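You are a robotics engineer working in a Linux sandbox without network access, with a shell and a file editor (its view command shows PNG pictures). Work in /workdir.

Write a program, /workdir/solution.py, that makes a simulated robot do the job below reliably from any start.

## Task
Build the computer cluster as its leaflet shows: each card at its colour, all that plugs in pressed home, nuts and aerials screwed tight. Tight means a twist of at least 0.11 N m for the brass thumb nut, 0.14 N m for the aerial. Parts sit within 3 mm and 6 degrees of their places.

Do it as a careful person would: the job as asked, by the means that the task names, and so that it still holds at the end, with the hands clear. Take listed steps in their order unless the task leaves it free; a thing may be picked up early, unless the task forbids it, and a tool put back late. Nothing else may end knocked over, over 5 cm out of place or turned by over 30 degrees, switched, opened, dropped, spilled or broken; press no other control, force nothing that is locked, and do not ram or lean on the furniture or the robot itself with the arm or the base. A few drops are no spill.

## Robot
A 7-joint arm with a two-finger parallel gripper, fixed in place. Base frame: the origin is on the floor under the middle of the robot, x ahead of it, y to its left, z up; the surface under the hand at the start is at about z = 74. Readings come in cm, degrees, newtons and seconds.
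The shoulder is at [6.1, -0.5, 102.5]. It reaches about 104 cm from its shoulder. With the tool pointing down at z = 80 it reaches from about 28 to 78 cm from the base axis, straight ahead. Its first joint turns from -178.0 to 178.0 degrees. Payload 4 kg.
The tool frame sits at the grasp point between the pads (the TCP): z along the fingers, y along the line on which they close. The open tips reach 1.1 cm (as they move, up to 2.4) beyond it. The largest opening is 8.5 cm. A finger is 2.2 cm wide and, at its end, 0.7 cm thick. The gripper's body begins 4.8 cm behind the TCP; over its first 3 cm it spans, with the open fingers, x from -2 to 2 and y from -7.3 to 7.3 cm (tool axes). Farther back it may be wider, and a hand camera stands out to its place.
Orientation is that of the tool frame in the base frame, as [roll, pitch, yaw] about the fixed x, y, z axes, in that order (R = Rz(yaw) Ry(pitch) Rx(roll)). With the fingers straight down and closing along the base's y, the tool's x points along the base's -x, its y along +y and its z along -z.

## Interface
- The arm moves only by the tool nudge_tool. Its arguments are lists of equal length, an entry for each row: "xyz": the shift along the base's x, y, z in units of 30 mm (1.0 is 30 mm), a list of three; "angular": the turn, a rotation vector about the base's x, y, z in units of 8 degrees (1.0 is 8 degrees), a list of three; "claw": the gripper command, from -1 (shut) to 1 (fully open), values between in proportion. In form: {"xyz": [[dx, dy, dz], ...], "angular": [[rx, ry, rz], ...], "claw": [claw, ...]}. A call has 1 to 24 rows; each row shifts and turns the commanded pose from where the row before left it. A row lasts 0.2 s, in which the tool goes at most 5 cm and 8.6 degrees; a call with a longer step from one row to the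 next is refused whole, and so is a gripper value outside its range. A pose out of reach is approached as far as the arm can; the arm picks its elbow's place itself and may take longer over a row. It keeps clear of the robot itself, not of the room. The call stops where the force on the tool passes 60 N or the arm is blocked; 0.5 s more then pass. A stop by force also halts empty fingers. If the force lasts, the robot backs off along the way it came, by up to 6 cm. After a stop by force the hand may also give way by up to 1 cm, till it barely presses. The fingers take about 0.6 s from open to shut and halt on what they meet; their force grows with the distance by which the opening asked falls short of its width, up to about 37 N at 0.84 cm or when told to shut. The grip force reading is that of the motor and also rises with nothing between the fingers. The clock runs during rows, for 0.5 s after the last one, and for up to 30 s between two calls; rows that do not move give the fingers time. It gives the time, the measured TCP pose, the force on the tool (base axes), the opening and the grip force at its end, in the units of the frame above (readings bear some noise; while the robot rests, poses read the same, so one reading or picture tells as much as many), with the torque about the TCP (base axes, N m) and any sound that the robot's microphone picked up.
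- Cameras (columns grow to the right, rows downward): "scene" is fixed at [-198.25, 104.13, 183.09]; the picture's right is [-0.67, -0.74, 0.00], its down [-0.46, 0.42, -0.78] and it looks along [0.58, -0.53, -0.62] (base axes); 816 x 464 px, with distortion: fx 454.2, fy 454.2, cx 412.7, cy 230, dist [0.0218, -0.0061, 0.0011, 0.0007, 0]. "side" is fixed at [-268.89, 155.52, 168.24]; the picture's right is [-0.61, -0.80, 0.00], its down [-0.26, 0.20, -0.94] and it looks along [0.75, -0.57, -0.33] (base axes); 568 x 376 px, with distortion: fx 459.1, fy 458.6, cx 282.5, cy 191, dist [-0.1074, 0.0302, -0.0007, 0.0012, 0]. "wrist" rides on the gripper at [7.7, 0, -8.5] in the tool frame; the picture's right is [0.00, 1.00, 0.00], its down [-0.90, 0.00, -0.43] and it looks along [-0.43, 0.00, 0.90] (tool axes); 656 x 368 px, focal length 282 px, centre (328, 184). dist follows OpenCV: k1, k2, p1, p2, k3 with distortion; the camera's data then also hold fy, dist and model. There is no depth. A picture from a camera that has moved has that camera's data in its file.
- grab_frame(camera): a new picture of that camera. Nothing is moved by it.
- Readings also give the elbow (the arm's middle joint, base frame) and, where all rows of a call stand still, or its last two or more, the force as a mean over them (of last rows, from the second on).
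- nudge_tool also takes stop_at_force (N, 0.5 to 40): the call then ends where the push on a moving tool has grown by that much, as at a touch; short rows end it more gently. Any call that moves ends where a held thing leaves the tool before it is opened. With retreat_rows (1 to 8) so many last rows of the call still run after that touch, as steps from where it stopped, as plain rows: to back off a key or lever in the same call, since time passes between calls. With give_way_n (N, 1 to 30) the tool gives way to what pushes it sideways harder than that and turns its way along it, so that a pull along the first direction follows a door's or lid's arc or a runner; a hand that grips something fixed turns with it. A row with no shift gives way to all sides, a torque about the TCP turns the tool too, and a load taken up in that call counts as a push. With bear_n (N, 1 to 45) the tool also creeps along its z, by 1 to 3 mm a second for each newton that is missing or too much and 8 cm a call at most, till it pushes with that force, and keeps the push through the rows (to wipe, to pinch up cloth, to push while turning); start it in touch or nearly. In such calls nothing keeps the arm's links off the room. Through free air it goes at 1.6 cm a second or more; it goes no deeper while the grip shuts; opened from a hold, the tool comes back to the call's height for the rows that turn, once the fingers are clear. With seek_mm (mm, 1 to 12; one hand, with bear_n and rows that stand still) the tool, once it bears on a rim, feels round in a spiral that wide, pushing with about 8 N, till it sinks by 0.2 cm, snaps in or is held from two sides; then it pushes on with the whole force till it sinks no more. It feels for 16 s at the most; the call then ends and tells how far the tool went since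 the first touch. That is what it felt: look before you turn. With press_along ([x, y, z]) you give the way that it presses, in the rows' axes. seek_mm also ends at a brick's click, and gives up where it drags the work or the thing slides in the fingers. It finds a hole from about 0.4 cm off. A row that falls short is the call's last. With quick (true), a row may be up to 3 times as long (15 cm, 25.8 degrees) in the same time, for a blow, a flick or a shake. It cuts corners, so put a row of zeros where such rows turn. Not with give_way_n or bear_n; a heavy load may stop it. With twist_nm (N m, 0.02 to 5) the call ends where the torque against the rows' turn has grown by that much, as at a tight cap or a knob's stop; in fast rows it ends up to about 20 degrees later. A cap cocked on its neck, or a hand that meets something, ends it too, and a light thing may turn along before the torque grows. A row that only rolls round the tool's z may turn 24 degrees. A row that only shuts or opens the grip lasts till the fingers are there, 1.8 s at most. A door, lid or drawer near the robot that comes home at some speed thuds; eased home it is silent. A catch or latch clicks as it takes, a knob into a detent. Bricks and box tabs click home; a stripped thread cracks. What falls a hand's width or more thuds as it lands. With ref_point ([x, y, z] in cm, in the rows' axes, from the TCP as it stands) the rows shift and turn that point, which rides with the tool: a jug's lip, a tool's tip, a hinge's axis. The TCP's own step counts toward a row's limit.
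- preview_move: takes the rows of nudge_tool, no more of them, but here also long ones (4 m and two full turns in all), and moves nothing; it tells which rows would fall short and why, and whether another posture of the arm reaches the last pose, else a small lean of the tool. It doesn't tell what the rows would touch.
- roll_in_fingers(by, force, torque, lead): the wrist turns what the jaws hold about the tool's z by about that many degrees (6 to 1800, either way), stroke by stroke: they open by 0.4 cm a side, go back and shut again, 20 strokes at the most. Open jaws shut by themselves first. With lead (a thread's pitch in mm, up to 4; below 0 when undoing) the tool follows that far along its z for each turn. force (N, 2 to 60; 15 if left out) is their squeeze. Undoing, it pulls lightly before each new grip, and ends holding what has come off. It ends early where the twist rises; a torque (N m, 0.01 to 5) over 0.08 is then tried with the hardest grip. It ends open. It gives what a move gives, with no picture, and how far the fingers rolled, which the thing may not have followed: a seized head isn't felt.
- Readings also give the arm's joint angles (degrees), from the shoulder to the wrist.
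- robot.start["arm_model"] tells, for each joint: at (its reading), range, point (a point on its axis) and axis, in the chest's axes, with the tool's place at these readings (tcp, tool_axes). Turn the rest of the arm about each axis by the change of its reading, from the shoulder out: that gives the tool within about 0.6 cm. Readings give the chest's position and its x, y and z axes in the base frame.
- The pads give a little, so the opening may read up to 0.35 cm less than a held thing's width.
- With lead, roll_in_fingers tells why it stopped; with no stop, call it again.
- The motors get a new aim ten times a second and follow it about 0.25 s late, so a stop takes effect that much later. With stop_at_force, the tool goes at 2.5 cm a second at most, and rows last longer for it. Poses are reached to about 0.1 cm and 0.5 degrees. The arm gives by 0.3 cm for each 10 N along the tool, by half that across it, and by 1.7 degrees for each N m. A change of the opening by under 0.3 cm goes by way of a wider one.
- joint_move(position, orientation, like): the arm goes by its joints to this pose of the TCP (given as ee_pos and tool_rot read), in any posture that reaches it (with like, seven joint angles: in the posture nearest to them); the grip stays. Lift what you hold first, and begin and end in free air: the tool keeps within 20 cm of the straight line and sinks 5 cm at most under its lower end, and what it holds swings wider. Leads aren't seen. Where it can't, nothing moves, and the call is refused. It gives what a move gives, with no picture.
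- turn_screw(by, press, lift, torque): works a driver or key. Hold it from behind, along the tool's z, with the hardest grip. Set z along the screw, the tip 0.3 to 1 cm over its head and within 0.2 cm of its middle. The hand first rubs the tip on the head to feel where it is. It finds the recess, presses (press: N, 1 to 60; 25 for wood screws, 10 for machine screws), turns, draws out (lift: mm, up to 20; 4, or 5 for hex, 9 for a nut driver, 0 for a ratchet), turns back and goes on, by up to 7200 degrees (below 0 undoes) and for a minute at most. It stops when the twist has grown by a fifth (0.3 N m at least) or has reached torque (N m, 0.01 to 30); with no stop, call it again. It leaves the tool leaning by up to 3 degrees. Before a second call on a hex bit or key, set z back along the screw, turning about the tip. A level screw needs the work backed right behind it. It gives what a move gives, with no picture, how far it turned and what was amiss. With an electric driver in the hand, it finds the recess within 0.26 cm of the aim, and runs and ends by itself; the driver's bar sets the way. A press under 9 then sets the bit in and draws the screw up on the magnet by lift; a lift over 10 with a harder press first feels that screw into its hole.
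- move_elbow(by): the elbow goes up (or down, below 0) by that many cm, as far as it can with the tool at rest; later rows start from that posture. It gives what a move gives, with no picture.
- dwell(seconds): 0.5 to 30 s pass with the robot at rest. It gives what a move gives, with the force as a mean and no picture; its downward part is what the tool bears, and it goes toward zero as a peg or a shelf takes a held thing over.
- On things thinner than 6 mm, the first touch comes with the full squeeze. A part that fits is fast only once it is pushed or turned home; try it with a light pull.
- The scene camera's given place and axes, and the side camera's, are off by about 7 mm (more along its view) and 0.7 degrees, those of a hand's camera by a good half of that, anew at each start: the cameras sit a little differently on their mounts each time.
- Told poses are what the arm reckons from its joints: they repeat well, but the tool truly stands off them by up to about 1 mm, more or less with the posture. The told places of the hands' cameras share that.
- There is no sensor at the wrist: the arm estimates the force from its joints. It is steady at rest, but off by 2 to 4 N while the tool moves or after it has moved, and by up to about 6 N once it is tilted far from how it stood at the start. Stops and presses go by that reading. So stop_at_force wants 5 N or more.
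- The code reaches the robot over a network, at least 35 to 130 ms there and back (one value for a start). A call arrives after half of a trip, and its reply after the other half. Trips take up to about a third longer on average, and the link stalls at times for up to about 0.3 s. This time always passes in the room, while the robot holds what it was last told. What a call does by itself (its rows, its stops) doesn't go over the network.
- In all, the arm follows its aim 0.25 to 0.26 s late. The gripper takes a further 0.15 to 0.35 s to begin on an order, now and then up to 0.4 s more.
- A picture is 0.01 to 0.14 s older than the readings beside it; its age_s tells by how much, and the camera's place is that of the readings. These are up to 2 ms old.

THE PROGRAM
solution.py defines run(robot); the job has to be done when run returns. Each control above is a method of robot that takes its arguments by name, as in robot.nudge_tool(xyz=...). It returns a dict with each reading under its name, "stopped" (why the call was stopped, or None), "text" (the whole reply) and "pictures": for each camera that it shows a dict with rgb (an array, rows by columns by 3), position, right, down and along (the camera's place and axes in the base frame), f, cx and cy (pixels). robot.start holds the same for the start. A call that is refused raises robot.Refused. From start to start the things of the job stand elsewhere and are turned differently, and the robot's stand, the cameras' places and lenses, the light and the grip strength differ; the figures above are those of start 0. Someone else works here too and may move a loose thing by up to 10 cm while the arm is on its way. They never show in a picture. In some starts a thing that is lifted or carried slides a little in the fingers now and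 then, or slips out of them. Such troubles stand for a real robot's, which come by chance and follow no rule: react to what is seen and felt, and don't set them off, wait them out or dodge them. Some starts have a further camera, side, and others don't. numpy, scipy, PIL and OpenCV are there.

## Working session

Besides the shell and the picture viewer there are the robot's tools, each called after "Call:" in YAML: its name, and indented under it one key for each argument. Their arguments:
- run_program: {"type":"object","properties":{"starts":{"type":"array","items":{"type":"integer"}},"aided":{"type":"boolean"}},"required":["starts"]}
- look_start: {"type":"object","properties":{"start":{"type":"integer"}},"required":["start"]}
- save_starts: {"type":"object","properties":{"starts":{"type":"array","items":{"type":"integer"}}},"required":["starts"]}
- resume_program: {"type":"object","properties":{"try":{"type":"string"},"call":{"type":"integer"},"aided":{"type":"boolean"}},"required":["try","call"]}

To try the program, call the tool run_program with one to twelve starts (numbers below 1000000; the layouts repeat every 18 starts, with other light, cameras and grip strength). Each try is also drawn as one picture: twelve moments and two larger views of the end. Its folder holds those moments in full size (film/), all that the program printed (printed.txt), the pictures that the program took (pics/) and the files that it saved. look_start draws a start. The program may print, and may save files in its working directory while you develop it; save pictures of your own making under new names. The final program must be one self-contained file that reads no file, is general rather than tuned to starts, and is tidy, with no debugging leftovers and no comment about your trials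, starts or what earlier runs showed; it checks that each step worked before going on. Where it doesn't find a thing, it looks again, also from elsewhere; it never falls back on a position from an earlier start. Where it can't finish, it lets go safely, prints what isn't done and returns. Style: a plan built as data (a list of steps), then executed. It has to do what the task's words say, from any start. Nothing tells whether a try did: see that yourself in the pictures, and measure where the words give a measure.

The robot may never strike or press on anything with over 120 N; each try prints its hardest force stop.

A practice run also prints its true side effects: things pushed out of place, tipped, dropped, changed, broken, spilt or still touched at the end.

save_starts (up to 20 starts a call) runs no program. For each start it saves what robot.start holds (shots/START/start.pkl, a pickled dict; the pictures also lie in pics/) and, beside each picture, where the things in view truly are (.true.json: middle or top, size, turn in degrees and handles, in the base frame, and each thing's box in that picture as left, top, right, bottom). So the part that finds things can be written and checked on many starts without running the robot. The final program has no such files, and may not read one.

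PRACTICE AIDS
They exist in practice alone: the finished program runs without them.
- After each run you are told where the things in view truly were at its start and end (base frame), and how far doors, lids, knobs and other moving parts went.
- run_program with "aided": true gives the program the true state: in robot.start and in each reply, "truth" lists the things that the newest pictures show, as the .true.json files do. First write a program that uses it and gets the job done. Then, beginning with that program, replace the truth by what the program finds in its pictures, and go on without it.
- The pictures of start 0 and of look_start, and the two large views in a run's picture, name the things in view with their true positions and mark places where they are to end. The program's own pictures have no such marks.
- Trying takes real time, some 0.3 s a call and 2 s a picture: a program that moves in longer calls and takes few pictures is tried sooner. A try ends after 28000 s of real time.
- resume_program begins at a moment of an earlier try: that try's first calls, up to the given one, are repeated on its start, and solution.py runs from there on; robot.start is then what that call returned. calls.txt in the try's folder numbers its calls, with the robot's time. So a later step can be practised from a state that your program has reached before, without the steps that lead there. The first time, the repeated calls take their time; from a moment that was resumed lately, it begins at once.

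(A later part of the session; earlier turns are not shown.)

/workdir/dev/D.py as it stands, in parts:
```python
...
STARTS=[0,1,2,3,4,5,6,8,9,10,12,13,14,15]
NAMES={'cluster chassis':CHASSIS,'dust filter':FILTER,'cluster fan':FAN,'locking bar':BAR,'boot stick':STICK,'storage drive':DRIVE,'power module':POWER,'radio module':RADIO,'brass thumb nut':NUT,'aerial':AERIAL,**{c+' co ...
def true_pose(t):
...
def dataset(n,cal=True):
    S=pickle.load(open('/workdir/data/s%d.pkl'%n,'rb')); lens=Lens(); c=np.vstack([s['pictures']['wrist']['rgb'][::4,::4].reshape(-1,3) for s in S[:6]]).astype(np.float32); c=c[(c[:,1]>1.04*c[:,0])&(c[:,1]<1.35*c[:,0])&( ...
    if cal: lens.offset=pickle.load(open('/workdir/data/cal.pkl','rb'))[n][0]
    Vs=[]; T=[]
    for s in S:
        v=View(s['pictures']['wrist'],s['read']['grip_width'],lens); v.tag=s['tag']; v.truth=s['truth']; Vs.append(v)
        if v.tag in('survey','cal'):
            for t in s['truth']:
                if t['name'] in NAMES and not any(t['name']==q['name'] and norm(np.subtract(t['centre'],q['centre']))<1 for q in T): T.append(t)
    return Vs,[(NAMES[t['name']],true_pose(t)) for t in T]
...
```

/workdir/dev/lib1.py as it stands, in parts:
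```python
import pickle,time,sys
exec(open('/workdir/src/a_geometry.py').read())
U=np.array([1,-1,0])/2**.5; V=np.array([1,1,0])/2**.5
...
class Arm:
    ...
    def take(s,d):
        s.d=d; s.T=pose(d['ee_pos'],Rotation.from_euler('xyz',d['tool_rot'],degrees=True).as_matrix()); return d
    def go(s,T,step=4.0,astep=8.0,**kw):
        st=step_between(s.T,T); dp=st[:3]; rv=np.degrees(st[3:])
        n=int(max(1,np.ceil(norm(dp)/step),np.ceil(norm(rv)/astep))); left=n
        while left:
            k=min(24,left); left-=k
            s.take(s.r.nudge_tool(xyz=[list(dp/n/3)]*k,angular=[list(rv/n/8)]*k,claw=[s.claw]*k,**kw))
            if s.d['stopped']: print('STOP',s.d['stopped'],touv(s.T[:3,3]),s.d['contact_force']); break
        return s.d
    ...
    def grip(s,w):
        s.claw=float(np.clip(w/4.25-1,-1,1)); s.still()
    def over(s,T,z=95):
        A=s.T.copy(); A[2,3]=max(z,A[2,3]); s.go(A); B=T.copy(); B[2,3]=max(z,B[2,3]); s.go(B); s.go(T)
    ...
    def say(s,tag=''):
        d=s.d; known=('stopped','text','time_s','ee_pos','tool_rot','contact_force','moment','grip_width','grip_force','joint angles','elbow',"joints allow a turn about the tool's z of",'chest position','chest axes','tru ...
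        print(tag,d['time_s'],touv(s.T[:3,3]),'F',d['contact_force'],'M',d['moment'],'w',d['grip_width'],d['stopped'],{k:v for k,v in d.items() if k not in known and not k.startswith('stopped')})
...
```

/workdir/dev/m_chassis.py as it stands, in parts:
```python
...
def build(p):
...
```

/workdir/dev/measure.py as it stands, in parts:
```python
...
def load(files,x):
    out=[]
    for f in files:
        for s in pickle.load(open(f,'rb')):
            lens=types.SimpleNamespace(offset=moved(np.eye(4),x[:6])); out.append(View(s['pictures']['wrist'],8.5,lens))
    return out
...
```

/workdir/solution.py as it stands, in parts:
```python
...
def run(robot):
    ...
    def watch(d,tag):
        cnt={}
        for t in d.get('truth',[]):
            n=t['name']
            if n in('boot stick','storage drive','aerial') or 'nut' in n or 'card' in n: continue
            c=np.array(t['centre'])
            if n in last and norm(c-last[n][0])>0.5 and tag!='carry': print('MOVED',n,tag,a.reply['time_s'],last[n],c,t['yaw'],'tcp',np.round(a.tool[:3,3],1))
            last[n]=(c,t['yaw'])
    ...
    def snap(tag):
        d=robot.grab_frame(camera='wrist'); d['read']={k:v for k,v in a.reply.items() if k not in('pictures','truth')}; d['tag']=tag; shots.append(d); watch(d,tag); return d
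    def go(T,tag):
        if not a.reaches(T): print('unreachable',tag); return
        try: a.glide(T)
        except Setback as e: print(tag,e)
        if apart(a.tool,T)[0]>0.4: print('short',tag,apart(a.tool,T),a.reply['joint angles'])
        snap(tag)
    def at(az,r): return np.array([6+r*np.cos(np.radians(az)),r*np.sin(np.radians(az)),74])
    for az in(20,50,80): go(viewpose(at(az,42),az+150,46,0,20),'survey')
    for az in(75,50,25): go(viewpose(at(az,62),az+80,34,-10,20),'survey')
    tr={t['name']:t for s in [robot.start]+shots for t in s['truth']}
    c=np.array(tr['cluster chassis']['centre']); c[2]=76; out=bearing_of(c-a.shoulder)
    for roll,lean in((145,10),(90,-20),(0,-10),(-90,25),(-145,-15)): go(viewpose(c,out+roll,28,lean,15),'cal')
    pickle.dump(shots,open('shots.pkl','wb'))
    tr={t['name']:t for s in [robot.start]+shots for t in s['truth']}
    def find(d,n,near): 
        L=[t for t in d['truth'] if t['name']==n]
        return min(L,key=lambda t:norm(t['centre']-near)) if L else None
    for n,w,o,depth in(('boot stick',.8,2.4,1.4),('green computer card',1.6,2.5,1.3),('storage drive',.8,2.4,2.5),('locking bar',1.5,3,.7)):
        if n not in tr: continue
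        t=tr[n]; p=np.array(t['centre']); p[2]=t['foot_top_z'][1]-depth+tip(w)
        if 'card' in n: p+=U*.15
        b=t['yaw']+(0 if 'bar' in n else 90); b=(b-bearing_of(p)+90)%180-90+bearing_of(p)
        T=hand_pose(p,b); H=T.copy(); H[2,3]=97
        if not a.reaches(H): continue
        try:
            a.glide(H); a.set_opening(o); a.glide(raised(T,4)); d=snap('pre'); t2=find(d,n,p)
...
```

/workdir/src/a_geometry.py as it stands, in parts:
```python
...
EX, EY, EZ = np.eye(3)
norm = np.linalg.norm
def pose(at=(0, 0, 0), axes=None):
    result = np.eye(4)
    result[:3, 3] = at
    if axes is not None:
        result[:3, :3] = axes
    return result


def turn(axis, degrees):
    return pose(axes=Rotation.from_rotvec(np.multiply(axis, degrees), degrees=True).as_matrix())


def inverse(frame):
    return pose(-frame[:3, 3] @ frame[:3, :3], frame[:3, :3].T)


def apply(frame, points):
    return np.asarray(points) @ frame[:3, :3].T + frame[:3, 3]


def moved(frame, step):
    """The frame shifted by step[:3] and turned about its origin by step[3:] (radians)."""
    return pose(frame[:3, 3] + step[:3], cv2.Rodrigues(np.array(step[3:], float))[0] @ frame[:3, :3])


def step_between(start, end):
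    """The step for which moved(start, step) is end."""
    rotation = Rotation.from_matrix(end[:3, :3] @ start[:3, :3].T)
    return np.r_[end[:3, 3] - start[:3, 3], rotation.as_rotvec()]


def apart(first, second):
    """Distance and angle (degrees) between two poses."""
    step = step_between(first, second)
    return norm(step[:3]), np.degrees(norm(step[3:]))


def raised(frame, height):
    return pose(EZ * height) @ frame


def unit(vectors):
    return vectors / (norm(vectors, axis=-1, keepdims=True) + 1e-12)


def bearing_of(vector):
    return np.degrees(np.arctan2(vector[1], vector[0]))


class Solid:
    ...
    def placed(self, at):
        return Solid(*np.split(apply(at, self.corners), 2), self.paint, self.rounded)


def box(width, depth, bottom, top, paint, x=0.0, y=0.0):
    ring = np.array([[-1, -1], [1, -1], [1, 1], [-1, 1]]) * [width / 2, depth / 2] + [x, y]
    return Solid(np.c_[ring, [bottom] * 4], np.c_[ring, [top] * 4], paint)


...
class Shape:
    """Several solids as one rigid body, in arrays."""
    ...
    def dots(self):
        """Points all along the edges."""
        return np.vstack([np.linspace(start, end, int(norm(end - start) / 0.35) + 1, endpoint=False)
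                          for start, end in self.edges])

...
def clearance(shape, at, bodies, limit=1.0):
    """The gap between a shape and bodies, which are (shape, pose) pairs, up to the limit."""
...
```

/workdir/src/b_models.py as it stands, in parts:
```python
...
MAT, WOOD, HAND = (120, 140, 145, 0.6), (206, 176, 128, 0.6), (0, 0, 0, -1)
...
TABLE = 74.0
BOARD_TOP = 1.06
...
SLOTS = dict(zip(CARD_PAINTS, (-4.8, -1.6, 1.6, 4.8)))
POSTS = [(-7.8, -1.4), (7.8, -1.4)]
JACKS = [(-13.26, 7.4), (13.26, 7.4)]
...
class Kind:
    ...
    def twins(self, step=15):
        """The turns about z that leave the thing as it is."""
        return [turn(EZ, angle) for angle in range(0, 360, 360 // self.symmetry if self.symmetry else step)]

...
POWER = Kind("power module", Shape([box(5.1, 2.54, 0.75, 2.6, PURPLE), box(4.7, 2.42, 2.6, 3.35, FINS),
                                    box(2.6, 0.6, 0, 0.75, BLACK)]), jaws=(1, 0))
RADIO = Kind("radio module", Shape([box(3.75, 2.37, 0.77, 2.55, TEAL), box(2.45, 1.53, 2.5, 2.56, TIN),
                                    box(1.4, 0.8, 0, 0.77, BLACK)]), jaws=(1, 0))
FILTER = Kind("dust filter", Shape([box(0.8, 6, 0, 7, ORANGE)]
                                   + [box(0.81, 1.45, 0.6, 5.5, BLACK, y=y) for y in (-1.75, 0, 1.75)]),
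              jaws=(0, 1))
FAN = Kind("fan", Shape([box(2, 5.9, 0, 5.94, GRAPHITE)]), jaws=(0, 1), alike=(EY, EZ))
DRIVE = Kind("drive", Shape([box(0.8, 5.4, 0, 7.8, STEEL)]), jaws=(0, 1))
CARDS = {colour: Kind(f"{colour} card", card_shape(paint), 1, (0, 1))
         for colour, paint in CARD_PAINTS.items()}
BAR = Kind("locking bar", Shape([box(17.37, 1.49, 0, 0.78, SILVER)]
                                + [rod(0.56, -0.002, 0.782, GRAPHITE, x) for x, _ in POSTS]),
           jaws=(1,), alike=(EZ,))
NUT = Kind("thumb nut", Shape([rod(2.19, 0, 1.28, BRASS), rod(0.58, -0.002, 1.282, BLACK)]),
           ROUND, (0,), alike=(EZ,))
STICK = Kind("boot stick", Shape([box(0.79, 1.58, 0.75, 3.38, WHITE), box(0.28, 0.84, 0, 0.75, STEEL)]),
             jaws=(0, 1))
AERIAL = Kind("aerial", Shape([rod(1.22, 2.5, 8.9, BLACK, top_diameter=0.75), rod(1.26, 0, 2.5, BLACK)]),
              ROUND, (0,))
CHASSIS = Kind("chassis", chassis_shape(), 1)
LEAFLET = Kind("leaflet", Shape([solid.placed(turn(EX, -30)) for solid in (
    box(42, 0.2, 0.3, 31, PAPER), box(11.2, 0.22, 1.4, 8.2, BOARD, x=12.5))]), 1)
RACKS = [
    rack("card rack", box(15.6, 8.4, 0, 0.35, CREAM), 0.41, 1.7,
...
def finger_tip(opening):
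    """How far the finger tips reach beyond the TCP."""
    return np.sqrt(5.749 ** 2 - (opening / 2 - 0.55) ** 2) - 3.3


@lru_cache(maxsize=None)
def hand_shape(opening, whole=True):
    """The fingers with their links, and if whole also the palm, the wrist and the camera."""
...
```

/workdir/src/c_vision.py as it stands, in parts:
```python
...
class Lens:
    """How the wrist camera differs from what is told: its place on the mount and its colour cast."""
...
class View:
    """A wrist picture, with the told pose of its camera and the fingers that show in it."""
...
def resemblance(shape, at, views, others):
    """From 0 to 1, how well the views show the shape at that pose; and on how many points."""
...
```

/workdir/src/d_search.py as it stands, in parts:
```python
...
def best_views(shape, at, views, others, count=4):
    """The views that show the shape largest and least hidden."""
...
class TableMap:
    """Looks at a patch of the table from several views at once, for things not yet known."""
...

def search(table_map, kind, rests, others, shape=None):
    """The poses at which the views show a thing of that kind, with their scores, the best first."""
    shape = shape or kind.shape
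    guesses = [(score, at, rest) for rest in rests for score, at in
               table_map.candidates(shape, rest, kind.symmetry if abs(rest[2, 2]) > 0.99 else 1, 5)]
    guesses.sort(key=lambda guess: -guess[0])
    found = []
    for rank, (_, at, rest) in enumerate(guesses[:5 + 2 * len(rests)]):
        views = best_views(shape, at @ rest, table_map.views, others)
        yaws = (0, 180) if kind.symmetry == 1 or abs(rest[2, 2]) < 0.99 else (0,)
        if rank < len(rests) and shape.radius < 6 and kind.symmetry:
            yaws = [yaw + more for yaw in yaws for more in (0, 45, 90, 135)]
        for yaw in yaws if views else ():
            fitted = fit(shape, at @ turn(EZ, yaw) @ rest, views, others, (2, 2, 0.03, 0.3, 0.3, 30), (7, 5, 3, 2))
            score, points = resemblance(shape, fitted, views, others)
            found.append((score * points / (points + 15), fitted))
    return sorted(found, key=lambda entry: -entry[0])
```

```bash
cd /workdir && cat > src/e_arm.py <<'E'

# ---------------------------------------------------------------- moving the arm

WIDEST = 8.5


class Setback(Exception):
    """Something did not work as planned; the step can be tried again."""


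def hand_pose(at, bearing, swing=(0, 0, 0)):
    """Fingers down with the camera on the side of the bearing, then swung by a rotation vector."""
    return moved(turn(EZ, bearing) @ turn(EX, 180), np.r_[at, swing])


def lean_of(tool):
    return np.degrees(np.arccos(np.clip(-tool[2, 2], -1, 1)))


def withdrawn(tool, distance):
    """The tool drawn upward within the plane of its pads."""
    return pose(unit(EZ - tool[:3, 1] * tool[2, 1]) * distance) @ tool


class Arm:
    """The robot's arm and gripper, with their latest readings."""

    def __init__(self, robot):
        self.robot = robot
        self.aperture = WIDEST
        self.note(robot.start)
        model = robot.start["arm_model"]
        joints = np.array([model["point"][k] for k in (1, 3, 5)] + [model["tcp"]])
        self.upper_arm, self.forearm, self.hand_length = norm(np.diff(joints, axis=0), axis=1)
        shoulder = np.r_[model["point"][0][:2], joints[0, 2]]
        self.shoulder = robot.start["chest position"] + shoulder @ robot.start["chest axes"]

    def note(self, reply):
        self.at = pose(reply["ee_pos"], Rotation.from_euler("xyz", reply["tool_rot"], degrees=True).as_matrix())
        self.opening = reply["grip_width"]
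        self.reply = reply
        return reply

    def call(self, control, **arguments):
        try:
            return self.note(getattr(self.robot, control)(**arguments))
        except self.robot.Refused as refusal:
            raise Setback(str(refusal)) from refusal

    def to_wrist(self, tool):
        return tool[:3, 3] - self.hand_length * tool[:3, 2] - self.shoulder

    def to_elbow(self, wrist):
        """From the shoulder to the elbow at its highest."""
        along = unit(wrist)
        ahead = (self.upper_arm ** 2 - self.forearm ** 2 + wrist @ wrist) / (2 * norm(wrist))
        return along * ahead + unit(EZ - along * along[2]) * np.sqrt(max(self.upper_arm ** 2 - ahead ** 2, 0))

    def attitude(self, tool):
        """The wrist's roll, and the bearing and swing with which hand_pose gives the tool."""
        swing = unit(np.array([tool[1, 2], -tool[0, 2], 0])) * np.radians(lean_of(tool))
        outward = bearing_of(self.to_wrist(tool))
        roll = (bearing_of(cv2.Rodrigues(-swing)[0] @ tool[:3, 0]) - outward + 180) % 360 - 180
        return roll, outward + roll, swing

    def spans(self, tool):
        """Whether the arm gets there neither stretched, nor upright, nor bent too far."""
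        wrist = self.to_wrist(tool)
        if not 27 < norm(wrist) < self.upper_arm + self.forearm - 1.7:
            return False
        elbow = self.to_elbow(wrist)
        return elbow[:2] @ unit(wrist[:2]) > 7 and unit(wrist - elbow) @ tool[:3, 2] > -0.3

    def reaches(self, tool):
        return self.spans(tool) and abs(self.attitude(tool)[0]) < 160

    def eased(self, tool):
        """The pose, leaned outward or inward as little as the arm needs to get there."""
        across = unit(np.cross(self.to_wrist(tool), EZ))
        leaned = (moved(tool, np.r_[0, 0, 0, across * np.radians(lean * way)])
                  for lean in range(0, 45, 3) for way in (1, -1))
        return next(filter(self.spans, leaned), tool)

    def line(self, start, end, stride):
        """Poses from start to end, turning the way round that the wrist allows."""
        first, last = (np.r_[tool[:3, 3], np.hstack(self.attitude(tool)[1:])] for tool in (start, end))
        change = last - first
        angle = abs(change[3]) + np.degrees(norm(change[4:]))
        count = int(max(norm(change[:3]) / stride, angle / 8.3)) + 1
        return [hand_pose(p[:3], p[3], p[4:]) for p in np.linspace(first, last, count + 1)]

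    def nudge(self, steps=((0,) * 6,), **options):
        steps = np.array(steps, float)
        return self.call("nudge_tool", xyz=(steps[:, :3] / 3).tolist(),
                         angular=(np.degrees(steps[:, 3:]) / 8).tolist(),
                         claw=[float(2 * self.aperture / WIDEST - 1)] * len(steps), **options)

    def glide(self, *targets, stride=4.0, **options):
        """Goes through the targets in straight lines."""
        path = [self.at]
        for target in targets:
            path += self.line(path[-1], target, stride)[1:]
        steps = [step_between(*pair) for pair in itertools.pairwise(path)]
        for first in range(0, len(steps), 24):
            if self.nudge(steps[first:first + 24], **options)["stopped"]:
                raise Setback(self.reply["stopped"])

    def creep(self, *targets):
        """Goes slowly through the targets, stops at a touch, and corrects what is left over."""
        self.glide(*targets, stride=2, stop_at_force=15)
        for within in (0.1, 0.2):
            distance, angle = apart(self.at, targets[-1])
            if distance > within or angle > 8 * within:
                self.glide(targets[-1], stop_at_force=15)
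        if apart(self.at, targets[-1])[0] > 0.4:
            raise Setback("the hand fell short of its pose")

    def set_opening(self, width):
        self.aperture = min(width, WIDEST)
        self.nudge()

    def lift_elbow(self):
        sag = (self.shoulder + self.to_elbow(self.to_wrist(self.at)) - self.reply["elbow"])[2]
        if sag > 1.5:
            self.call("move_elbow", by=float(sag))

    def unwind(self, target):
        """Goes to a pose in free air by the joints, into the plain posture with the elbow up."""
        roll, bearing, _ = self.attitude(target)
        self.call("joint_move", position=target[:3, 3].tolist(),
                  orientation=Rotation.from_matrix(target[:3, :3]).as_euler("xyz", degrees=True).tolist(),
                  like=[float(bearing - roll), 25, 0, 90, 0, 65, float(roll)])
E
cat > src/f_scene.py <<'E'

# ---------------------------------------------------------------- keeping track of the things

SEEN = 0.25     # the least resemblance at which a thing counts as seen
ON_TABLE = (1, 1, 0.02, 0.2, 0.2, 10)
IN_POCKET = (0.1, 0.1, 0.01, 0.3, 2, 1)
IN_FINGERS = (0.03, 0.05, 0.03, 1, 0.5, 1)
ANYHOW = (1, 1, 0.5, 10, 10, 10)


@dataclass(eq=False)
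class Thing:
    """A thing on the table, or one that a holder (the arm, the chassis or a rack) carries."""
    kind: Kind
    place: np.ndarray = None    # its pose, in the holder's frame if it has one
    holder: object = None
    missing: bool = True        # it is not at that place, or has not been found yet
    quality: float = 0.0        # its resemblance when it was last seen from nearby

    @property
    def at(self):
        return self.holder.at @ self.place if self.holder else self.place

    @property
    def middle(self):
        return apply(self.at, self.kind.shape.middle)

    def put(self, at, holder=None):
        self.place = inverse(holder.at) @ at if holder else at
        self.holder, self.missing = holder, False


class Scene:
    """What is known of the bench, and the ways to bring that up to date from pictures."""

    def __init__(self, kinds):
        self.lens = Lens()
        self.chassis, self.leaflet = Thing(CHASSIS), Thing(LEAFLET)
        self.racks = [Thing(kind) for kind in RACKS]
        self.parts = [Thing(kind) for kind in kinds]

    def bodies(self, *without):
        """The shapes and poses of the known things, but for the given ones and what they hold."""
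        return [(thing.kind.shape, thing.at) for thing in [self.chassis, self.leaflet, *self.racks, *self.parts]
                if not thing.missing and thing not in without and thing.holder not in without]

    def held_by(self, holder):
        return [part for part in self.parts if part.holder is holder and not part.missing]

    def loaded_shape(self, thing):
        """The shape of a thing with what it holds; a rack not yet found is taken to be filled."""
        loads = [(part.kind, part.place) for part in self.held_by(thing)]
        if thing.missing:
            loads += [(kind, place) for kind, place in thing.kind.pockets if kind not in (POWER, RADIO)]
        solids = [solid.placed(place) for kind, place in loads for solid in kind.shape.solids]
        return Shape(thing.kind.shape.solids + solids) if solids else thing.kind.shape

    def balance_colours(self, views):
        """Takes the colour cast from the mat, the only large thing that is more green than red."""
        colours = np.vstack([view.rgb[::4, ::4].reshape(-1, 3) for view in views]).astype(np.float32)
        red, green, _ = colours.T
        mat = colours[(green > 1.04 * red) & (green < 1.35 * red) & (green > 70)]
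        if len(mat) > 1000:
            self.lens.gain = np.float32(MAT[:3]) / np.median(mat, 0)

    def calibrate(self, views):
        """Fits the camera's place on its mount together with the chassis."""
        self.chassis.put(fit(CHASSIS.shape, self.chassis.at, views, self.bodies(self.chassis),
                             (1, 1, 0.02, 0.1, 0.1, 3), (9, 6, 4, 3, 2, 1.5, 1.5),
                             lens_slack=(0.4, 0.4, 0.6, 0.5, 0.5, 0.5)))

    def sightings(self, thing, views, centre, span):
        """Where on the table round the centre the views show the thing, the best first."""
        others = self.bodies(thing)
        table_map = TableMap(views, others, centre[:2] - span, centre[:2] + span)
        found = search(table_map, thing.kind, self.loaded_shape(thing), others)
        return [(score, at) for score, at in found if norm(at[:2, 3] - centre[:2]) < span]

    def refit(self, thing, views, slack, axes=np.eye(3)):
        """The resemblance and pose of a thing near its known pose, or None if the views hide it."""
        shape, others = self.loaded_shape(thing), self.bodies(thing)
        fits = [fit(shape, thing.at, views, others, slack, reaches, axes)
                for reaches in ((3, 2, 1.5), (12, 8, 5, 3, 2, 1.5))]
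        (score, points), at = max(((resemblance(shape, at, views, others), at) for at in fits),
                                  key=lambda entry: entry[0])
        return (score, at) if points > 12 else None

    def follow(self, thing, views):
        """Brings a thing's pose up to date, and tells whether it is still about where it was."""
        slack, axes = (IN_POCKET, thing.at[:3, :3]) if thing.holder else (ON_TABLE, np.eye(3))
        score, at = self.refit(thing, views, slack, axes) or (0, None)
        debug("follow", thing, score, at)
        if score < max(SEEN, 0.55 * thing.quality):
            return False
        thing.put(at, thing.holder)
        return True

    def fill_racks(self, views):
        """Looks in the racks' free pockets for the parts that are missing."""
        for part in self.parts:
            if part.missing:
                last_place, found = part.place, []
                for holder, at in self.free_pockets(part.kind):
                    part.put(at, holder)
                    near = best_views(part.kind.shape, at, views, self.bodies(part))
                    seen = near and self.refit(part, near, IN_POCKET, at[:3, :3])
                    debug("pocket", part, *(seen or (0, None)))
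                    if seen and seen[0] > SEEN:
                        found.append((*seen, holder))
                part.place, part.holder, part.missing = last_place, None, True
                if found:
                    part.put(*max(found, key=lambda entry: entry[0])[1:])

    def free_pockets(self, kind):
        """The racks' empty pockets that take the kind, as (rack, pose) pairs."""
        return [(holder, holder.at @ place) for holder in self.racks if not holder.missing
                for taken, place in holder.kind.pockets
                if np.allclose(taken.shape.high, kind.shape.high)
                and all(norm(part.place[:2, 3] - place[:2, 3]) > 1 for part in self.held_by(holder))]
E
cat > src/g_grips.py <<'E'

# ---------------------------------------------------------------- choosing grips

PAD = np.array([(x, 0, -z) for x in np.arange(-1, 1.1, 0.2) for z in np.arange(0.1, 3.7, 0.2)])


@dataclass
class Grip:
    """A way to hold a part: the tool's pose in the part's frame and the width between the pads."""
    tool: np.ndarray
    width: float
    cost: float = 0.0


@dataclass
class Stance:
    """A grip as used at one place: the part's pose there and how wide the fingers may open."""
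    grip: Grip
    at: np.ndarray
    opening: float
    cost: float

    @property
    def tool(self):
        return self.at @ self.grip.tool


@lru_cache(maxsize=None)
def grips_for(kind):
    """All ways to hold a kind of part, the firmest and most central first."""
    corners = kind.shape.solids[0].corners
    low, high = corners.min(0), corners.max(0)
    inset = min(high[2] - low[2], 2.6) / 2
    heights = {high[2] - inset, (low[2] + high[2]) / 2, low[2] + inset}
    grips = []
    for rank, axis in enumerate(kind.jaws):
        width, half = 2 * high[axis], high[1 - axis]
        offsets = [0] if half < 1.5 else half * np.array([0, -0.35, 0.35, -0.7, 0.7])
        for angle in [-7, 7, *range(-180, 180, 15)]:
            heading = turn(EY, angle) @ turn(EX, 180)
            for offset, height, beyond in itertools.product(offsets, heights, (1.2, 0.85, 0.6, 0.3, 0)):
                tips = pose((offset, 0, height)) @ heading @ pose(EZ * beyond)
                x, _, z = apply(tips, PAD).T
                touching = (abs(x) < half) & (z > low[2]) & (z < high[2])
                area = touching.sum() * 0.04
                if area > 0.9:
                    cost = (rank + 1.5 / min(area, 5) + 0.5 * min(abs(x[touching].mean()), 3)
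                            + 0.1 * beyond + 0.02 * (high[2] - height))
                    tool = turn(EZ, 90 * (1 - axis)) @ tips @ pose(-EZ * finger_tip(width))
                    grips.append(Grip(tool, width, cost))
                    if kind.symmetry == 1:
                        grips.append(Grip(tool @ turn(EZ, 180), width, cost))
    return sorted(grips, key=lambda grip: grip.cost)


@dataclass
class Site:
    """A pose of a part at which it is to be taken or let go, with the posture wanted there."""
    at: np.ndarray
    easy_lean: float = 35.0     # the lean that costs as much as a grip across the wide side
    roll: float = 0.0           # the wrist's best roll
    headroom: float = 4.0       # how far the tool has to get above it

    def lean_cost(self, lean):
        return min((lean / self.easy_lean) ** 2, 2 + lean / 20) if lean < 62 else np.inf


class GripPlanner:
    """Finds grips on one part that the arm reaches and that keep the hand off the other things."""

    def __init__(self, arm, kind, others):
        self.arm, self.kind, self.others = arm, kind, others + [(GROUND, pose())]
        self.twins = np.array(kind.twins())

    def room(self, opening, tool):
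        hand = hand_shape(round(opening, 1))
        gap = clearance(hand, tool, self.others[:-1])
        for distance in (2.5, 5) if gap > 0 else ():
            gap = clearance(hand, withdrawn(tool, distance), self.others[:-1], gap)
        return gap

    def stance(self, grip, site):
        """The best use of a grip at a site, or None."""
        options = []
        for at in site.at @ self.twins:
            tool = at @ grip.tool
            cost = site.lean_cost(lean_of(tool)) + (tool[2, 1] / 0.2) ** 2
            if (cost < np.inf and abs(tool[2, 1]) < 0.6 and self.arm.reaches(tool)
                    and self.arm.spans(raised(tool, site.headroom))):
                options.append((cost + 0.3 * ((self.arm.attitude(tool)[0] - site.roll) / 150) ** 2, at, tool))
        best, shut = None, hand_shape(round(grip.width, 1))
        for cost, at, tool in sorted(options, key=lambda option: option[0]):
            if best and cost >= best.cost:
                break
            if clearance(shut, tool, self.others) < 0.08 or clearance(shut, tool, [(self.kind.shape, at)]) < -0.1:
                continue
            for play in (0.9, 0.6, 0.4, 0.25):
                gap = min(play, self.room(grip.width + 2 * play, tool))
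                total = cost + 0.25 / max(gap, 1e-3) - 0.25 / 0.9
                if gap > 0.08 and (not best or total < best.cost - 1e-6):
                    best = Stance(grip, at, grip.width + 2 * play, total)
                if gap == play:
                    break
        return best

    def best(self, *sites, limit=np.inf):
        """The cost and the stances of the best grip that serves all the sites, or None."""
        grips = grips_for(self.kind)
        pointing = np.array([grip.tool[:3, 2] for grip in grips])
        floors = np.array([grip.cost for grip in grips])
        for site in sites:
            upward = (pointing @ (site.at @ self.twins)[:, 2, :3].T).min(1)
            floors += [site.lean_cost(lean) for lean in np.degrees(np.arccos(np.clip(-upward, -1, 1)))]
        chosen = None
        for tried, index in enumerate(np.argsort(floors)):
            if floors[index] >= limit or (chosen and tried > 60):
                break
            stances = list(itertools.takewhile(bool, (self.stance(grips[index], site) for site in sites)))
            cost = grips[index].cost + sum(stance.cost for stance in stances)
            if len(stances) == len(sites) and cost < limit:
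                limit, chosen = cost, (cost, *stances)
        return chosen
E
cat > src/h_builder.py <<'E'

# ---------------------------------------------------------------- getting about and looking

CRUISE = TABLE + 11.5       # the least height at which the hand and its load travel
SURVEY = (                  # (azimuth, radius) of a spot, and the camera's (roll, distance, lean)
    [((azimuth, 62), (150, 43, 18)) for azimuth in (10, 40, 70)]
    + [((azimuth, 68), (80, 34, -10)) for azimuth in (65, 38, 10)]
    + [((azimuth, 42), (0, 38, 0)) for azimuth in (15, 48, 80)])
CALIBRATION = [(-145, 28, -10), (-90, 28, 25), (0, 28, -15), (90, 28, -20), (145, 28, 15)]


def viewpoint(target, bearing, distance, lean):
    """The tool pose from which the camera sees the target clear of the fingers."""
    sight = turn(EY, -15) @ pose(-EZ * distance)
    return hand_pose(target, bearing) @ turn(EY, -lean) @ pose(sight[:3, 3] - NOMINAL_MOUNT[:3, 3])


class Scout:
    """Takes the hand safely over the bench, and finds things with its camera."""

    def __init__(self, arm, scene):
        self.arm, self.scene = arm, scene

    def moving_bodies(self, tool):
        """The hand with its load; an empty one also as it is when it has opened."""
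        loads = [(part.kind.shape, tool @ part.place) for part in self.scene.held_by(self.arm)]
        return [(hand_shape(round(self.arm.opening, 1)), tool)] + (loads or [(hand_shape(WIDEST), tool)])

    def above(self, tool, level):
        lowest = min(apply(at, shape.corners)[..., 2].min() for shape, at in self.moving_bodies(tool))
        return raised(tool, max(0, level - lowest))

    def is_free(self, tool, margin=1.5):
        others = self.scene.bodies(self.arm)
        return all(clearance(shape, at, others, margin) >= margin for shape, at in self.moving_bodies(tool))

    def travel(self, target):
        """Goes over the target by the lowest free way, opening an empty hand as it goes."""
        arm = self.arm
        for level in CRUISE + np.arange(0, 20, 1.5):
            ends = [arm.eased(self.above(tool, level)) for tool in (arm.at, target)]
            path = [arm.eased(tool) for tool in arm.line(*ends, 3.5)]
            if all(map(self.is_free, path)):
                break
        rise = arm.line(arm.at, self.above(arm.at, level), 2.5)
        if apart(arm.at, rise[-1])[0] > 0.3:
            arm.glide(*map(arm.eased, rise[1:]))
        arm.lift_elbow()
        if not self.scene.held_by(arm):
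            arm.aperture = WIDEST
        arm.glide(*path[1:])
        distance, angle = apart(arm.at, path[-1])
        if distance > 1.5 or angle > 6:
            debug("unwind", distance, angle, arm.reply["joint angles"])
            arm.glide(self.above(arm.at, level + 10))
            arm.unwind(arm.eased(self.above(target, level + 10)))
            arm.glide(path[-1])
        if arm.opening < arm.aperture - 0.3:
            arm.nudge()

    def look(self, tool=None):
        if tool is not None:
            self.travel(tool)
        picture = self.arm.robot.grab_frame(camera="wrist")["pictures"]["wrist"]
        return View(picture, self.arm.opening, self.scene.lens)

    def look_at(self, target, roll, distance, lean):
        return self.look(viewpoint(target, bearing_of(target - self.arm.shoulder) + roll, distance, lean))

    def survey(self, shift=0):
        """Views of the whole table, from places that are turned by the shift (degrees)."""
        base = pose([*self.arm.shoulder[:2], TABLE])
        return [self.look_at(apply(base @ turn(EZ, azimuth + shift), EX * radius), *camera)
                for (azimuth, radius), camera in SURVEY]

    def look_round(self, thing, distance, count):
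        """Views of a thing's place from several sides that leave it in sight."""
        arm, others = self.arm, self.scene.bodies(thing, self.arm)
        target = thing.middle
        options = []
        for bearing, lean, more in itertools.product(range(0, 360, 20), (-15, 0, 15, 30), (0, 5)):
            tool = viewpoint(target, bearing, distance + more, lean)
            if arm.reaches(tool) and self.above(tool, CRUISE)[2, 3] < tool[2, 3] + 1 and self.is_free(tool, 2):
                sight = np.linspace(target, (tool @ NOMINAL_MOUNT)[:3, 3], 40)
                room = min(shape.distance(apply(inverse(at), sight[4:]), 2) for shape, at in [(GROUND, pose()), *others])
                options.append((tool, unit(sight[-1] - target), room - more / 15))
        views, sights = [], []
        for _ in range(min(count, len(options))):
            roll = arm.attitude(arm.at)[0]
            merits = [merit - abs(arm.attitude(tool)[0] - roll) / 150 - abs(sight[2] - 0.88)
                      + 4 * min([0.65] + [norm(sight - taken) for taken in sights])
                      for tool, sight, merit in options]
            tool, sight, _ = options.pop(int(np.argmax(merits)))
            views.append(self.look(tool))
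            sights.append(sight)
        return views

    def take_stock(self):
        """Finds the chassis, calibrates the camera on it, and finds everything else."""
        scene = self.scene
        views = self.survey()
        scene.balance_colours(views)
        for shift in (30, -30, None):
            found = scene.sightings(scene.chassis, views, self.arm.shoulder, 90)
            if found and found[0][0] > SEEN:
                break
            if shift is None:
                raise Setback("the chassis was not found")
            views += self.survey(shift)
        scene.chassis.put(found[0][1])
        scene.calibrate(views)
        close = [self.look_at(apply(scene.chassis.at, 2 * EZ), *camera) for camera in CALIBRATION]
        scene.calibrate(views + close)
        views += close
        debug("lens", step_between(pose(), scene.lens.offset), found[0][0])
        for thing in [scene.leaflet, *scene.racks]:
            self.spot(thing, views, 36 if thing is scene.leaflet else 48)
        scene.fill_racks(views)
        for part in scene.parts:
            if part.missing:
                self.spot(part, views, 52)

    def spot(self, thing, views, span):
        """Notes a thing where the views show it best within a span of the chassis."""
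        for score, at in self.scene.sightings(thing, views, self.scene.chassis.middle, span)[:1]:
            if score > 0.7 * SEEN:
                thing.put(at)
            debug("spot", thing, score, at)

    def inspect(self, thing):
        """Looks closely at and round a thing's supposed place, and tells whether it is there."""
        scene, size = self.scene, thing.kind.shape.radius
        views = self.look_round(thing, 20 + 0.5 * size, 2)
        if not views:
            return False
        if thing.holder:
            return scene.follow(thing, views)
        found = [scene.refit(thing, views, ON_TABLE) or (0, thing.at)]
        found += scene.sightings(thing, views, thing.middle, size + 10)
        score, at = max(found, key=lambda entry: entry[0])
        thing.put(at)
        propped = scene.refit(thing, views, ANYHOW)
        debug("inspect", thing, score, at, found[0][0], propped and propped[0])
        if propped and propped[0] > 1.15 * score:
            score, at = propped
        thing.put(at)
        thing.quality = score
        return score > SEEN

    def locate(self, thing):
        """Makes sure of a thing's pose: where it was, else near there, else anywhere on the table."""
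        scene = self.scene
        if not thing.missing and self.inspect(thing):
            return
        last = thing.at
        for shift in ([None] if last is not None else []) + [0, 14]:
            thing.place, thing.holder, thing.missing, thing.quality = last, None, True, 0
            if shift is None:
                views, centre, span = self.look_round(thing, 32, 3), thing.middle, 25
            else:
                views, centre, span = self.survey(shift), scene.chassis.middle, 60
            scene.fill_racks(views)
            if not thing.missing and self.inspect(thing):
                return
            thing.missing, tried = True, []
            for score, at in scene.sightings(thing, views, centre, span):
                if score > 0.6 * SEEN and len(tried) < 3 and all(norm(at[:2, 3] - spot) > 5 for spot in tried):
                    tried.append(at[:2, 3])
                    thing.put(at)
                    if self.inspect(thing):
                        return
        thing.place, thing.holder, thing.missing = last, None, True
        raise Setback(f"the {thing.kind.name} was not found")


# ---------------------------------------------------------------- the plan and its steps

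@dataclass
class Step:
    """One part to put in: its seat on the chassis, how deep it enters, and how it is made fast."""
    kind: Kind
    seat: tuple
    entry: float
    press: float            # N
    twist: float = 0.0      # N m, for a part that is screwed on
    thread: float = 0.0     # how far such a part stands above its seat before it is turned


PLAN = [
    Step(POWER, (-5.2, -6.9, 1.15), entry=0.75, press=30),
    Step(RADIO, (5.2, -6.9, 1.15), entry=0.75, press=30),
    Step(FILTER, (-13.4, 0, BOARD_TOP), entry=1.55, press=15),
    Step(FAN, (-10.2, 0, BOARD_TOP), entry=1.55, press=15),
    *(Step(DRIVE, (x, 0, BOARD_TOP), entry=2.15, press=20) for x in (13.4, 10.4)),
    *(Step(CARDS[colour], (x, 0, 1.2), entry=4.25, press=30) for colour, x in SLOTS.items()),
    Step(BAR, (0, -1.4, 9.6), entry=1.5, press=10),
    *(Step(NUT, (*post, 10.4), entry=0.8, press=8, twist=0.17, thread=0.5) for post in POSTS),
    *(Step(STICK, (x, 1.4, 8.88), entry=0.7, press=22) for x in SLOTS.values()),
    *(Step(AERIAL, (*jack, 3.0), entry=1.1, press=8, twist=0.2, thread=0.23) for jack in JACKS),
]
ATTEMPTS = 6


class Builder:
    """Carries out the steps of a plan."""

    def __init__(self, robot, plan):
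        self.arm = Arm(robot)
        self.scene = Scene(step.kind for step in plan)
        self.scout = Scout(self.arm, self.scene)
        self.held_width = 0.0

    def planner(self, part):
        return GripPlanner(self.arm, part.kind, self.scene.bodies(part))

    def site(self, step):
        at = self.scene.chassis.at @ pose(step.seat)
        return Site(at, 3, roll=80, headroom=4.5) if step.twist else Site(at, 20, headroom=step.entry + 2)

    def pick(self, part, stance):
        """Grips a part as the stance says, after a last look at it, and lifts it clear."""
        arm, scene = self.arm, self.scene
        part.put(stance.at, part.holder)
        view = self.scout.look(withdrawn(stance.tool, 5))
        for other in scene.held_by(part.holder) if part.holder in scene.racks else ():
            if other is not part and norm(other.middle - part.middle) < 5:
                scene.follow(other, [view])
        if not scene.follow(part, [view]) or apart(part.at @ stance.grip.tool, stance.tool)[0] > 1:
            self.scout.locate(part)
            raise Setback(f"the {part.kind.name} was not where it had been seen")
        tool = part.at @ stance.grip.tool
        if part.holder:
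            tool = pose(tool[:3, 3], (levelled(part.at) @ stance.grip.tool)[:3, :3])
        arm.set_opening(stance.opening)
        arm.creep(withdrawn(tool, 4), tool)
        place = inverse(arm.at) @ part.at
        arm.set_opening(0)
        debug("gripped", part, stance.grip.width, arm.opening)
        if not -0.4 < arm.opening - stance.grip.width < 0.3:
            self.let_go(stance.opening)
            part.quality = 0
            raise Setback(f"the fingers did not close on the {part.kind.name} as they should")
        between = centred(place, stance.grip.tool)
        upright = pose(part.at[:3, 3] - apply(arm.at, between[:3, 3])) @ arm.at if part.holder else arm.at
        part.place, part.holder, self.held_width = between, arm, arm.opening
        arm.glide(upright, raised(upright, 3), stride=0.8)

    def let_go(self, opening, distance=4):
        self.arm.set_opening(opening)
        for part in self.scene.held_by(self.arm):
            part.put(part.at)
            part.quality = 0
        self.arm.glide(withdrawn(self.arm.at, distance), stride=1.5)

    def check_load(self, part, view):
        """Brings the pose of a part in the fingers up to date."""
        if self.arm.opening < self.held_width - 0.4:
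            raise Setback(f"the {part.kind.name} has left the fingers")
        seen = self.scene.refit(part, [view], IN_FINGERS, self.arm.at[:3, :3])
        debug("held", part, *(seen or (0, None)))

    def aim(self, part, step, rise):
        """The stance that brings the held part to its seat, after a look from the present pose."""
        view = self.scout.look()
        self.check_load(part, view)
        if not self.scene.follow(self.scene.chassis, [view]):
            self.scout.locate(self.scene.chassis)
            raise Setback("the chassis was not where it had been seen")
        stance = self.placing(part, step)
        return stance, raised(stance.tool, step.entry + rise)

    def placing(self, part, step):
        stance = self.planner(part).stance(Grip(inverse(part.place), self.held_width), self.site(step))
        if not stance:
            raise Setback(f"the {part.kind.name} cannot be put in as it is held")
        return stance

    def insert(self, part, step):
        """Brings the held part over its seat, feels it in and presses it home."""
        arm, chassis = self.arm, self.scene.chassis
        stance = self.placing(part, step)
        seat = inverse(chassis.at) @ stance.at
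        self.scout.travel(raised(stance.tool, step.entry + 2))
        for rise in (1.5, 0.5):
            view = self.scout.look()
            self.check_load(part, view)
            if not self.scene.follow(chassis, [view]) or apart(chassis.at @ seat, stance.at)[0] > 1:
                self.scout.locate(chassis)
                raise Setback("the chassis was not where it had been seen")
            arm.creep(raised(chassis.at @ seat @ inverse(part.place), step.entry + rise))
        debug("before", part, chassis.at @ seat)
        reply = arm.nudge(bear_n=step.press, seek_mm=3, press_along=[0, 0, -1])
        miss = part.at[:3, 3] - apply(chassis.at, seat[:3, 3]) - EZ * step.thread
        debug("seek", part, miss, reply)
        if miss[2] > 0.25 or norm(miss[:2]) > 0.45:
            arm.glide(raised(arm.at, step.entry + 1 - miss[2]), stride=1)
            raise Setback(f"the {part.kind.name} did not go home")
        return stance

    def tighten(self, part, step):
        """Screws on the part that the fingers hold on its thread."""
        arm = self.arm
        start = arm.at
        for _ in range(9):
            reply = arm.call("roll_in_fingers", by=480, torque=step.twist, lead=0.8)
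            debug("roll", part, step_between(start, arm.at)[:3], reply)
            arm.aperture = self.held_width + 1
            if "torque asked" in (reply["stopped"] or ""):
                return
            if arm.opening < self.held_width - 0.4:
                raise Setback(f"the {part.kind.name} came off its thread")
            arm.glide(raised(start, -step.thread * 0.7))
        raise Setback(f"the {part.kind.name} did not come tight")

    def confirm(self, part, step):
        """Checks by sight that the part sits in its seat."""
        chassis = self.scene.chassis
        part.put(chassis.at @ pose(step.seat), chassis)
        view = self.scout.look(self.arm.at)
        self.scene.follow(chassis, [view])
        seen = self.scene.refit(part, [view], (0.03, 0.03, 0.5, 0.3, 1, 1), chassis.at[:3, :3])
        debug("confirm", part, *(seen or (0, None)))

    def attempt(self, part, step):
        if part.holder is not self.arm:
            if part.missing or not (part.holder or part.quality):
                self.scout.locate(part)
            start = Site(levelled(part.at) if part.holder else part.at)
            chosen = self.planner(part).best(start, self.site(step))
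            debug("plan", part, chosen)
            if not chosen:
                part.quality = 0
                raise Setback(f"no grip was found for the {part.kind.name}")
            stance = chosen[1]
            stance.at = part.at @ inverse(start.at) @ stance.at
            self.pick(part, stance)
        stance = self.insert(part, step)
        if step.twist:
            self.tighten(part, step)
        self.let_go(stance.opening)
        self.confirm(part, step)

    def recover(self):
        """Notes a part that has left the fingers as missing below the hand."""
        for part in self.scene.held_by(self.arm):
            if abs(self.arm.opening - self.held_width) > 0.4:
                part.put(pose([*part.middle[:2], TABLE]))
                part.missing = True

    def carry_out(self, part, step):
        for _ in range(ATTEMPTS):
            try:
                self.attempt(part, step)
                return True
            except Setback as setback:
                print(f"{part.kind.name}: {setback}")
                self.recover()
        return False


def run(robot):
    builder = Builder(robot, PLAN)
    builder.scout.take_stock()
    for number, (part, step) in enumerate(zip(builder.scene.parts, PLAN)):
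        debug("step", number, builder)
        if not builder.carry_out(part, step):
            print("Not done:", step.kind.name)
            return
E
python - <<'E'
p='/workdir/src/d_search.py'
s=open(p).read()
s=s.replace('''def search(table_map, kind, rests, others, shape=None):''','''def search(table_map, kind, shape, others):''').replace('''    shape = shape or kind.shape
''','''    rests = [raised(rest, TABLE) for rest in kind.rests]
''')
open(p,'w').write(s)
p='/workdir/src/b_models.py'
s=open(p).read()
s=s.replace('''RACKS = [''','''GROUND = Shape([box(400, 400, TABLE - 20, TABLE, MAT)])
RACKS = [''')
open(p,'w').write(s)
p='/workdir/src/a_geometry.py'
s=open(p).read()
s=s.replace('''def bearing_of''','''def aligned(frame, axis, target, pivot):
    """The frame turned about the pivot by the least that takes the axis to the target."""
    rotation = Rotation.align_vectors(target, axis)[0].as_matrix()
    return pose(pivot, rotation) @ pose(-pivot) @ frame


def levelled(frame):
    return aligned(frame, frame[:3, 2], EZ, frame[:3, 3])


def bearing_of''')
s=s.replace("int(norm(end - start) / 0.35) + 1, endpoint=False)","min(int(norm(end - start) * 3) + 1, 60), False)")
s=s.replace("return pose(axes=Rotation.from_rotvec(np.multiply(axis, degrees), degrees=True).as_matrix())","return pose(axes=cv2.Rodrigues(axis * np.radians(degrees))[0])")
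open(p,'w').write(s)
p='/workdir/src/g_grips.py'
s=open(p).read()
s=s.replace('''@lru_cache(maxsize=None)
def grips_for''','''def centred(place, grip_tool):
    """A part's pose in the tool's frame, once the shutting pads have squared and centred it."""
    pads = place @ grip_tool @ pose(2 * EZ)
    return pose(-EY * pads[1, 3]) @ aligned(place, pads[:3, 1], EY, pads[:3, 3])


@lru_cache(maxsize=None)
def grips_for''')
open(p,'w').write(s)
E
cat > dev/hooks.py <<'E'
# development hooks: logging, saving views and states
import pickle,time,os
np.set_printoptions(suppress=True,linewidth=200,precision=2)
DEV=dict(truth=[],calls=0,pics=0,t=0,log=open('log.txt','w'),t0=time.time())
TN={'chassis':'cluster chassis','fan':'cluster fan','drive':'storage drive','thumb nut':'brass thumb nut',**{c+' card':c+' computer card' for c in CARDS}}
class Proxy:
    def __init__(s,r): s._r=r; s.start=r.start; s.Refused=r.Refused
    def __getattr__(s,n):
        f=getattr(s._r,n)
        def g(**kw):
            d=f(**kw); DEV['calls']+=1
            if 'truth' in d: DEV['truth']=d['truth']
            if n=='grab_frame':
                p=dict(d['pictures']['wrist']); p['rgb']=cv2.imencode('.png',p['rgb'])[1]
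                with open('views.pkl','ab') as o: pickle.dump(dict(p=p,w=DEV.get('w',8.5),truth=d.get('truth'),call=DEV['calls'],state=state(DEV['b']) if 'b' in DEV else None),o)
                DEV['pics']+=1
            elif 'time_s' in d:
                DEV['t']=d['time_s']; DEV['w']=d['grip_width']
                if (d.get('heard') or d['stopped']) and 'bear_n' not in kw and n!='roll_in_fingers': log('  !',n,d.get('heard'),d['stopped'],d['ee_pos'],d['contact_force'],d['grip_width'])
            return d
        return g
def things(b): s=b.scene; return [s.chassis,s.leaflet,*s.racks,*s.parts]
def state(b):
    T=things(b); H=T+[b.arm]
    return dict(lens=(b.scene.lens.offset,b.scene.lens.gain),arm=b.arm.at,aperture=b.arm.aperture,things=[{**{k:v for k,v in vars(t).items() if k not in('kind','holder')},'holder':None if t.holder is None else H.index(t.holder)} for t in T])
def restore(b,st):
    T=things(b); H=T+[b.arm]; b.scene.lens.offset,b.scene.lens.gain=st['lens']; b.arm.aperture=st['aperture']
    for t,d in zip(T,st['things']): vars(t).update(d); t.holder=None if d['holder'] is None else H[d['holder']]
def log(*a): print('%4d p%d c%d'%(DEV['t'],DEV['pics']-1,DEV['calls']),*[('%.2f'%x if isinstance(x,float) else x) for x in a],file=DEV['log'],flush=True)
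def terr(th,at):
    k=th.kind; m=apply(at,(0,0,5.6) if k is CHASSIS else k.shape.middle); L=[t for t in DEV['truth'] if t['name']==TN.get(k.name,k.name)]
    if not L: return ''
    t=min(L,key=lambda t:norm(m-t['centre'])); return 'ERR %s yaw%.0f tilt%.0f/%d'%(m-t['centre'],(bearing_of(at[:3,0])-t['yaw']+90)%180-90,np.degrees(np.arccos(min(1,at[2,2]))),t['tilt'])
def debug(tag,*a):
    if tag=='step':
        DEV['b']=a[1]; pickle.dump(state(a[1]),open('state%d.pkl'%a[0],'wb')); log('=== STEP',a[0],PLAN[a[0]].kind.name if a[0]<len(PLAN) else '','real %d'%(time.time()-DEV['t0']))
    elif tag in('follow','pocket','spot','inspect','held','confirm'):
        th,score,at=a[:3]
        if at is None: return log(tag,th.kind.name,'hidden')
        d=step_between(th.at if th.place is not None else at,at); R=th.holder.at[:3,:3] if th.holder else np.eye(3)
        log(tag,th.kind.name,float(score),'d',d[:3]@R,np.round(np.degrees(d[3:]@R),1),terr(th,at),*a[3:])
    elif tag=='plan':
        c=a[1]; log(tag,a[0].kind.name,c and 'cost %.2f w%.1f grip %s '%(c[0],c[1].grip.width,apply(c[1].grip.tool,EZ*finger_tip(c[1].grip.width)))+' | '.join('lean%.0f roll%.0f open%.1f c%.2f'%(lean_of(s.tool),DEV['b'].arm.attitude(s.tool)[0],s.opening,s.cost) for s in c[1:]))
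    elif tag=='before': log(tag,a[0].kind.name,step_between(a[1],a[0].at)[:3],terr(a[0],a[0].at))
    elif tag in('seek','roll'):
        r=a[2]; log(tag,a[0].kind.name,a[1],(r['stopped'] or '')[:60].replace('stopped in row 1: ',''),r.get('heard'),r.get('the tool went since the first touch',r.get('fingers rolled')),'F',r['contact_force'],'w',r['grip_width'],'j7',r['joint angles'][6],terr(a[0],a[0].at))
    else: log(tag,*[x.kind.name if isinstance(x,Thing) else x for x in a])
_run=run
def run(robot):
    try:
        if not RESUME: return _run(Proxy(robot))
        b=Builder(Proxy(robot),PLAN); restore(b,pickle.load(open('/workdir/runs/%s/state%d.pkl'%RESUME[:2],'rb')))
        for n in range(RESUME[1],RESUME[2]):
            debug('step',n,b)
            if not b.carry_out(b.scene.parts[n],PLAN[n]): print('FAILED',n); break
        else: debug('step',RESUME[2],b)
    finally: log('end real %d'%(time.time()-DEV['t0']))
E
cat > build.py <<'E'
import sys,glob,re
src='\n'.join(open(f).read() for f in sorted(glob.glob('/workdir/src/*.py')))
if sys.argv[1:2]==['final']:
    src=''.join(l for l in src.splitlines(True) if not l.lstrip().startswith('debug('))
else:
    a=sys.argv[1:]; src+='\nRESUME=%r\n'%((a[0],int(a[1]),int(a[2])) if a else None,)+open('/workdir/dev/hooks.py').read()
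    if a: print([l for l in open('/workdir/runs/%s/log.txt'%a[0]) if '=== STEP %s '%a[1] in l])
compile(src,'solution.py','exec'); open('/workdir/solution.py','w').write(src); print(len(src.splitlines()),'lines')
E
python build.py
```

```text
1511 lines
```

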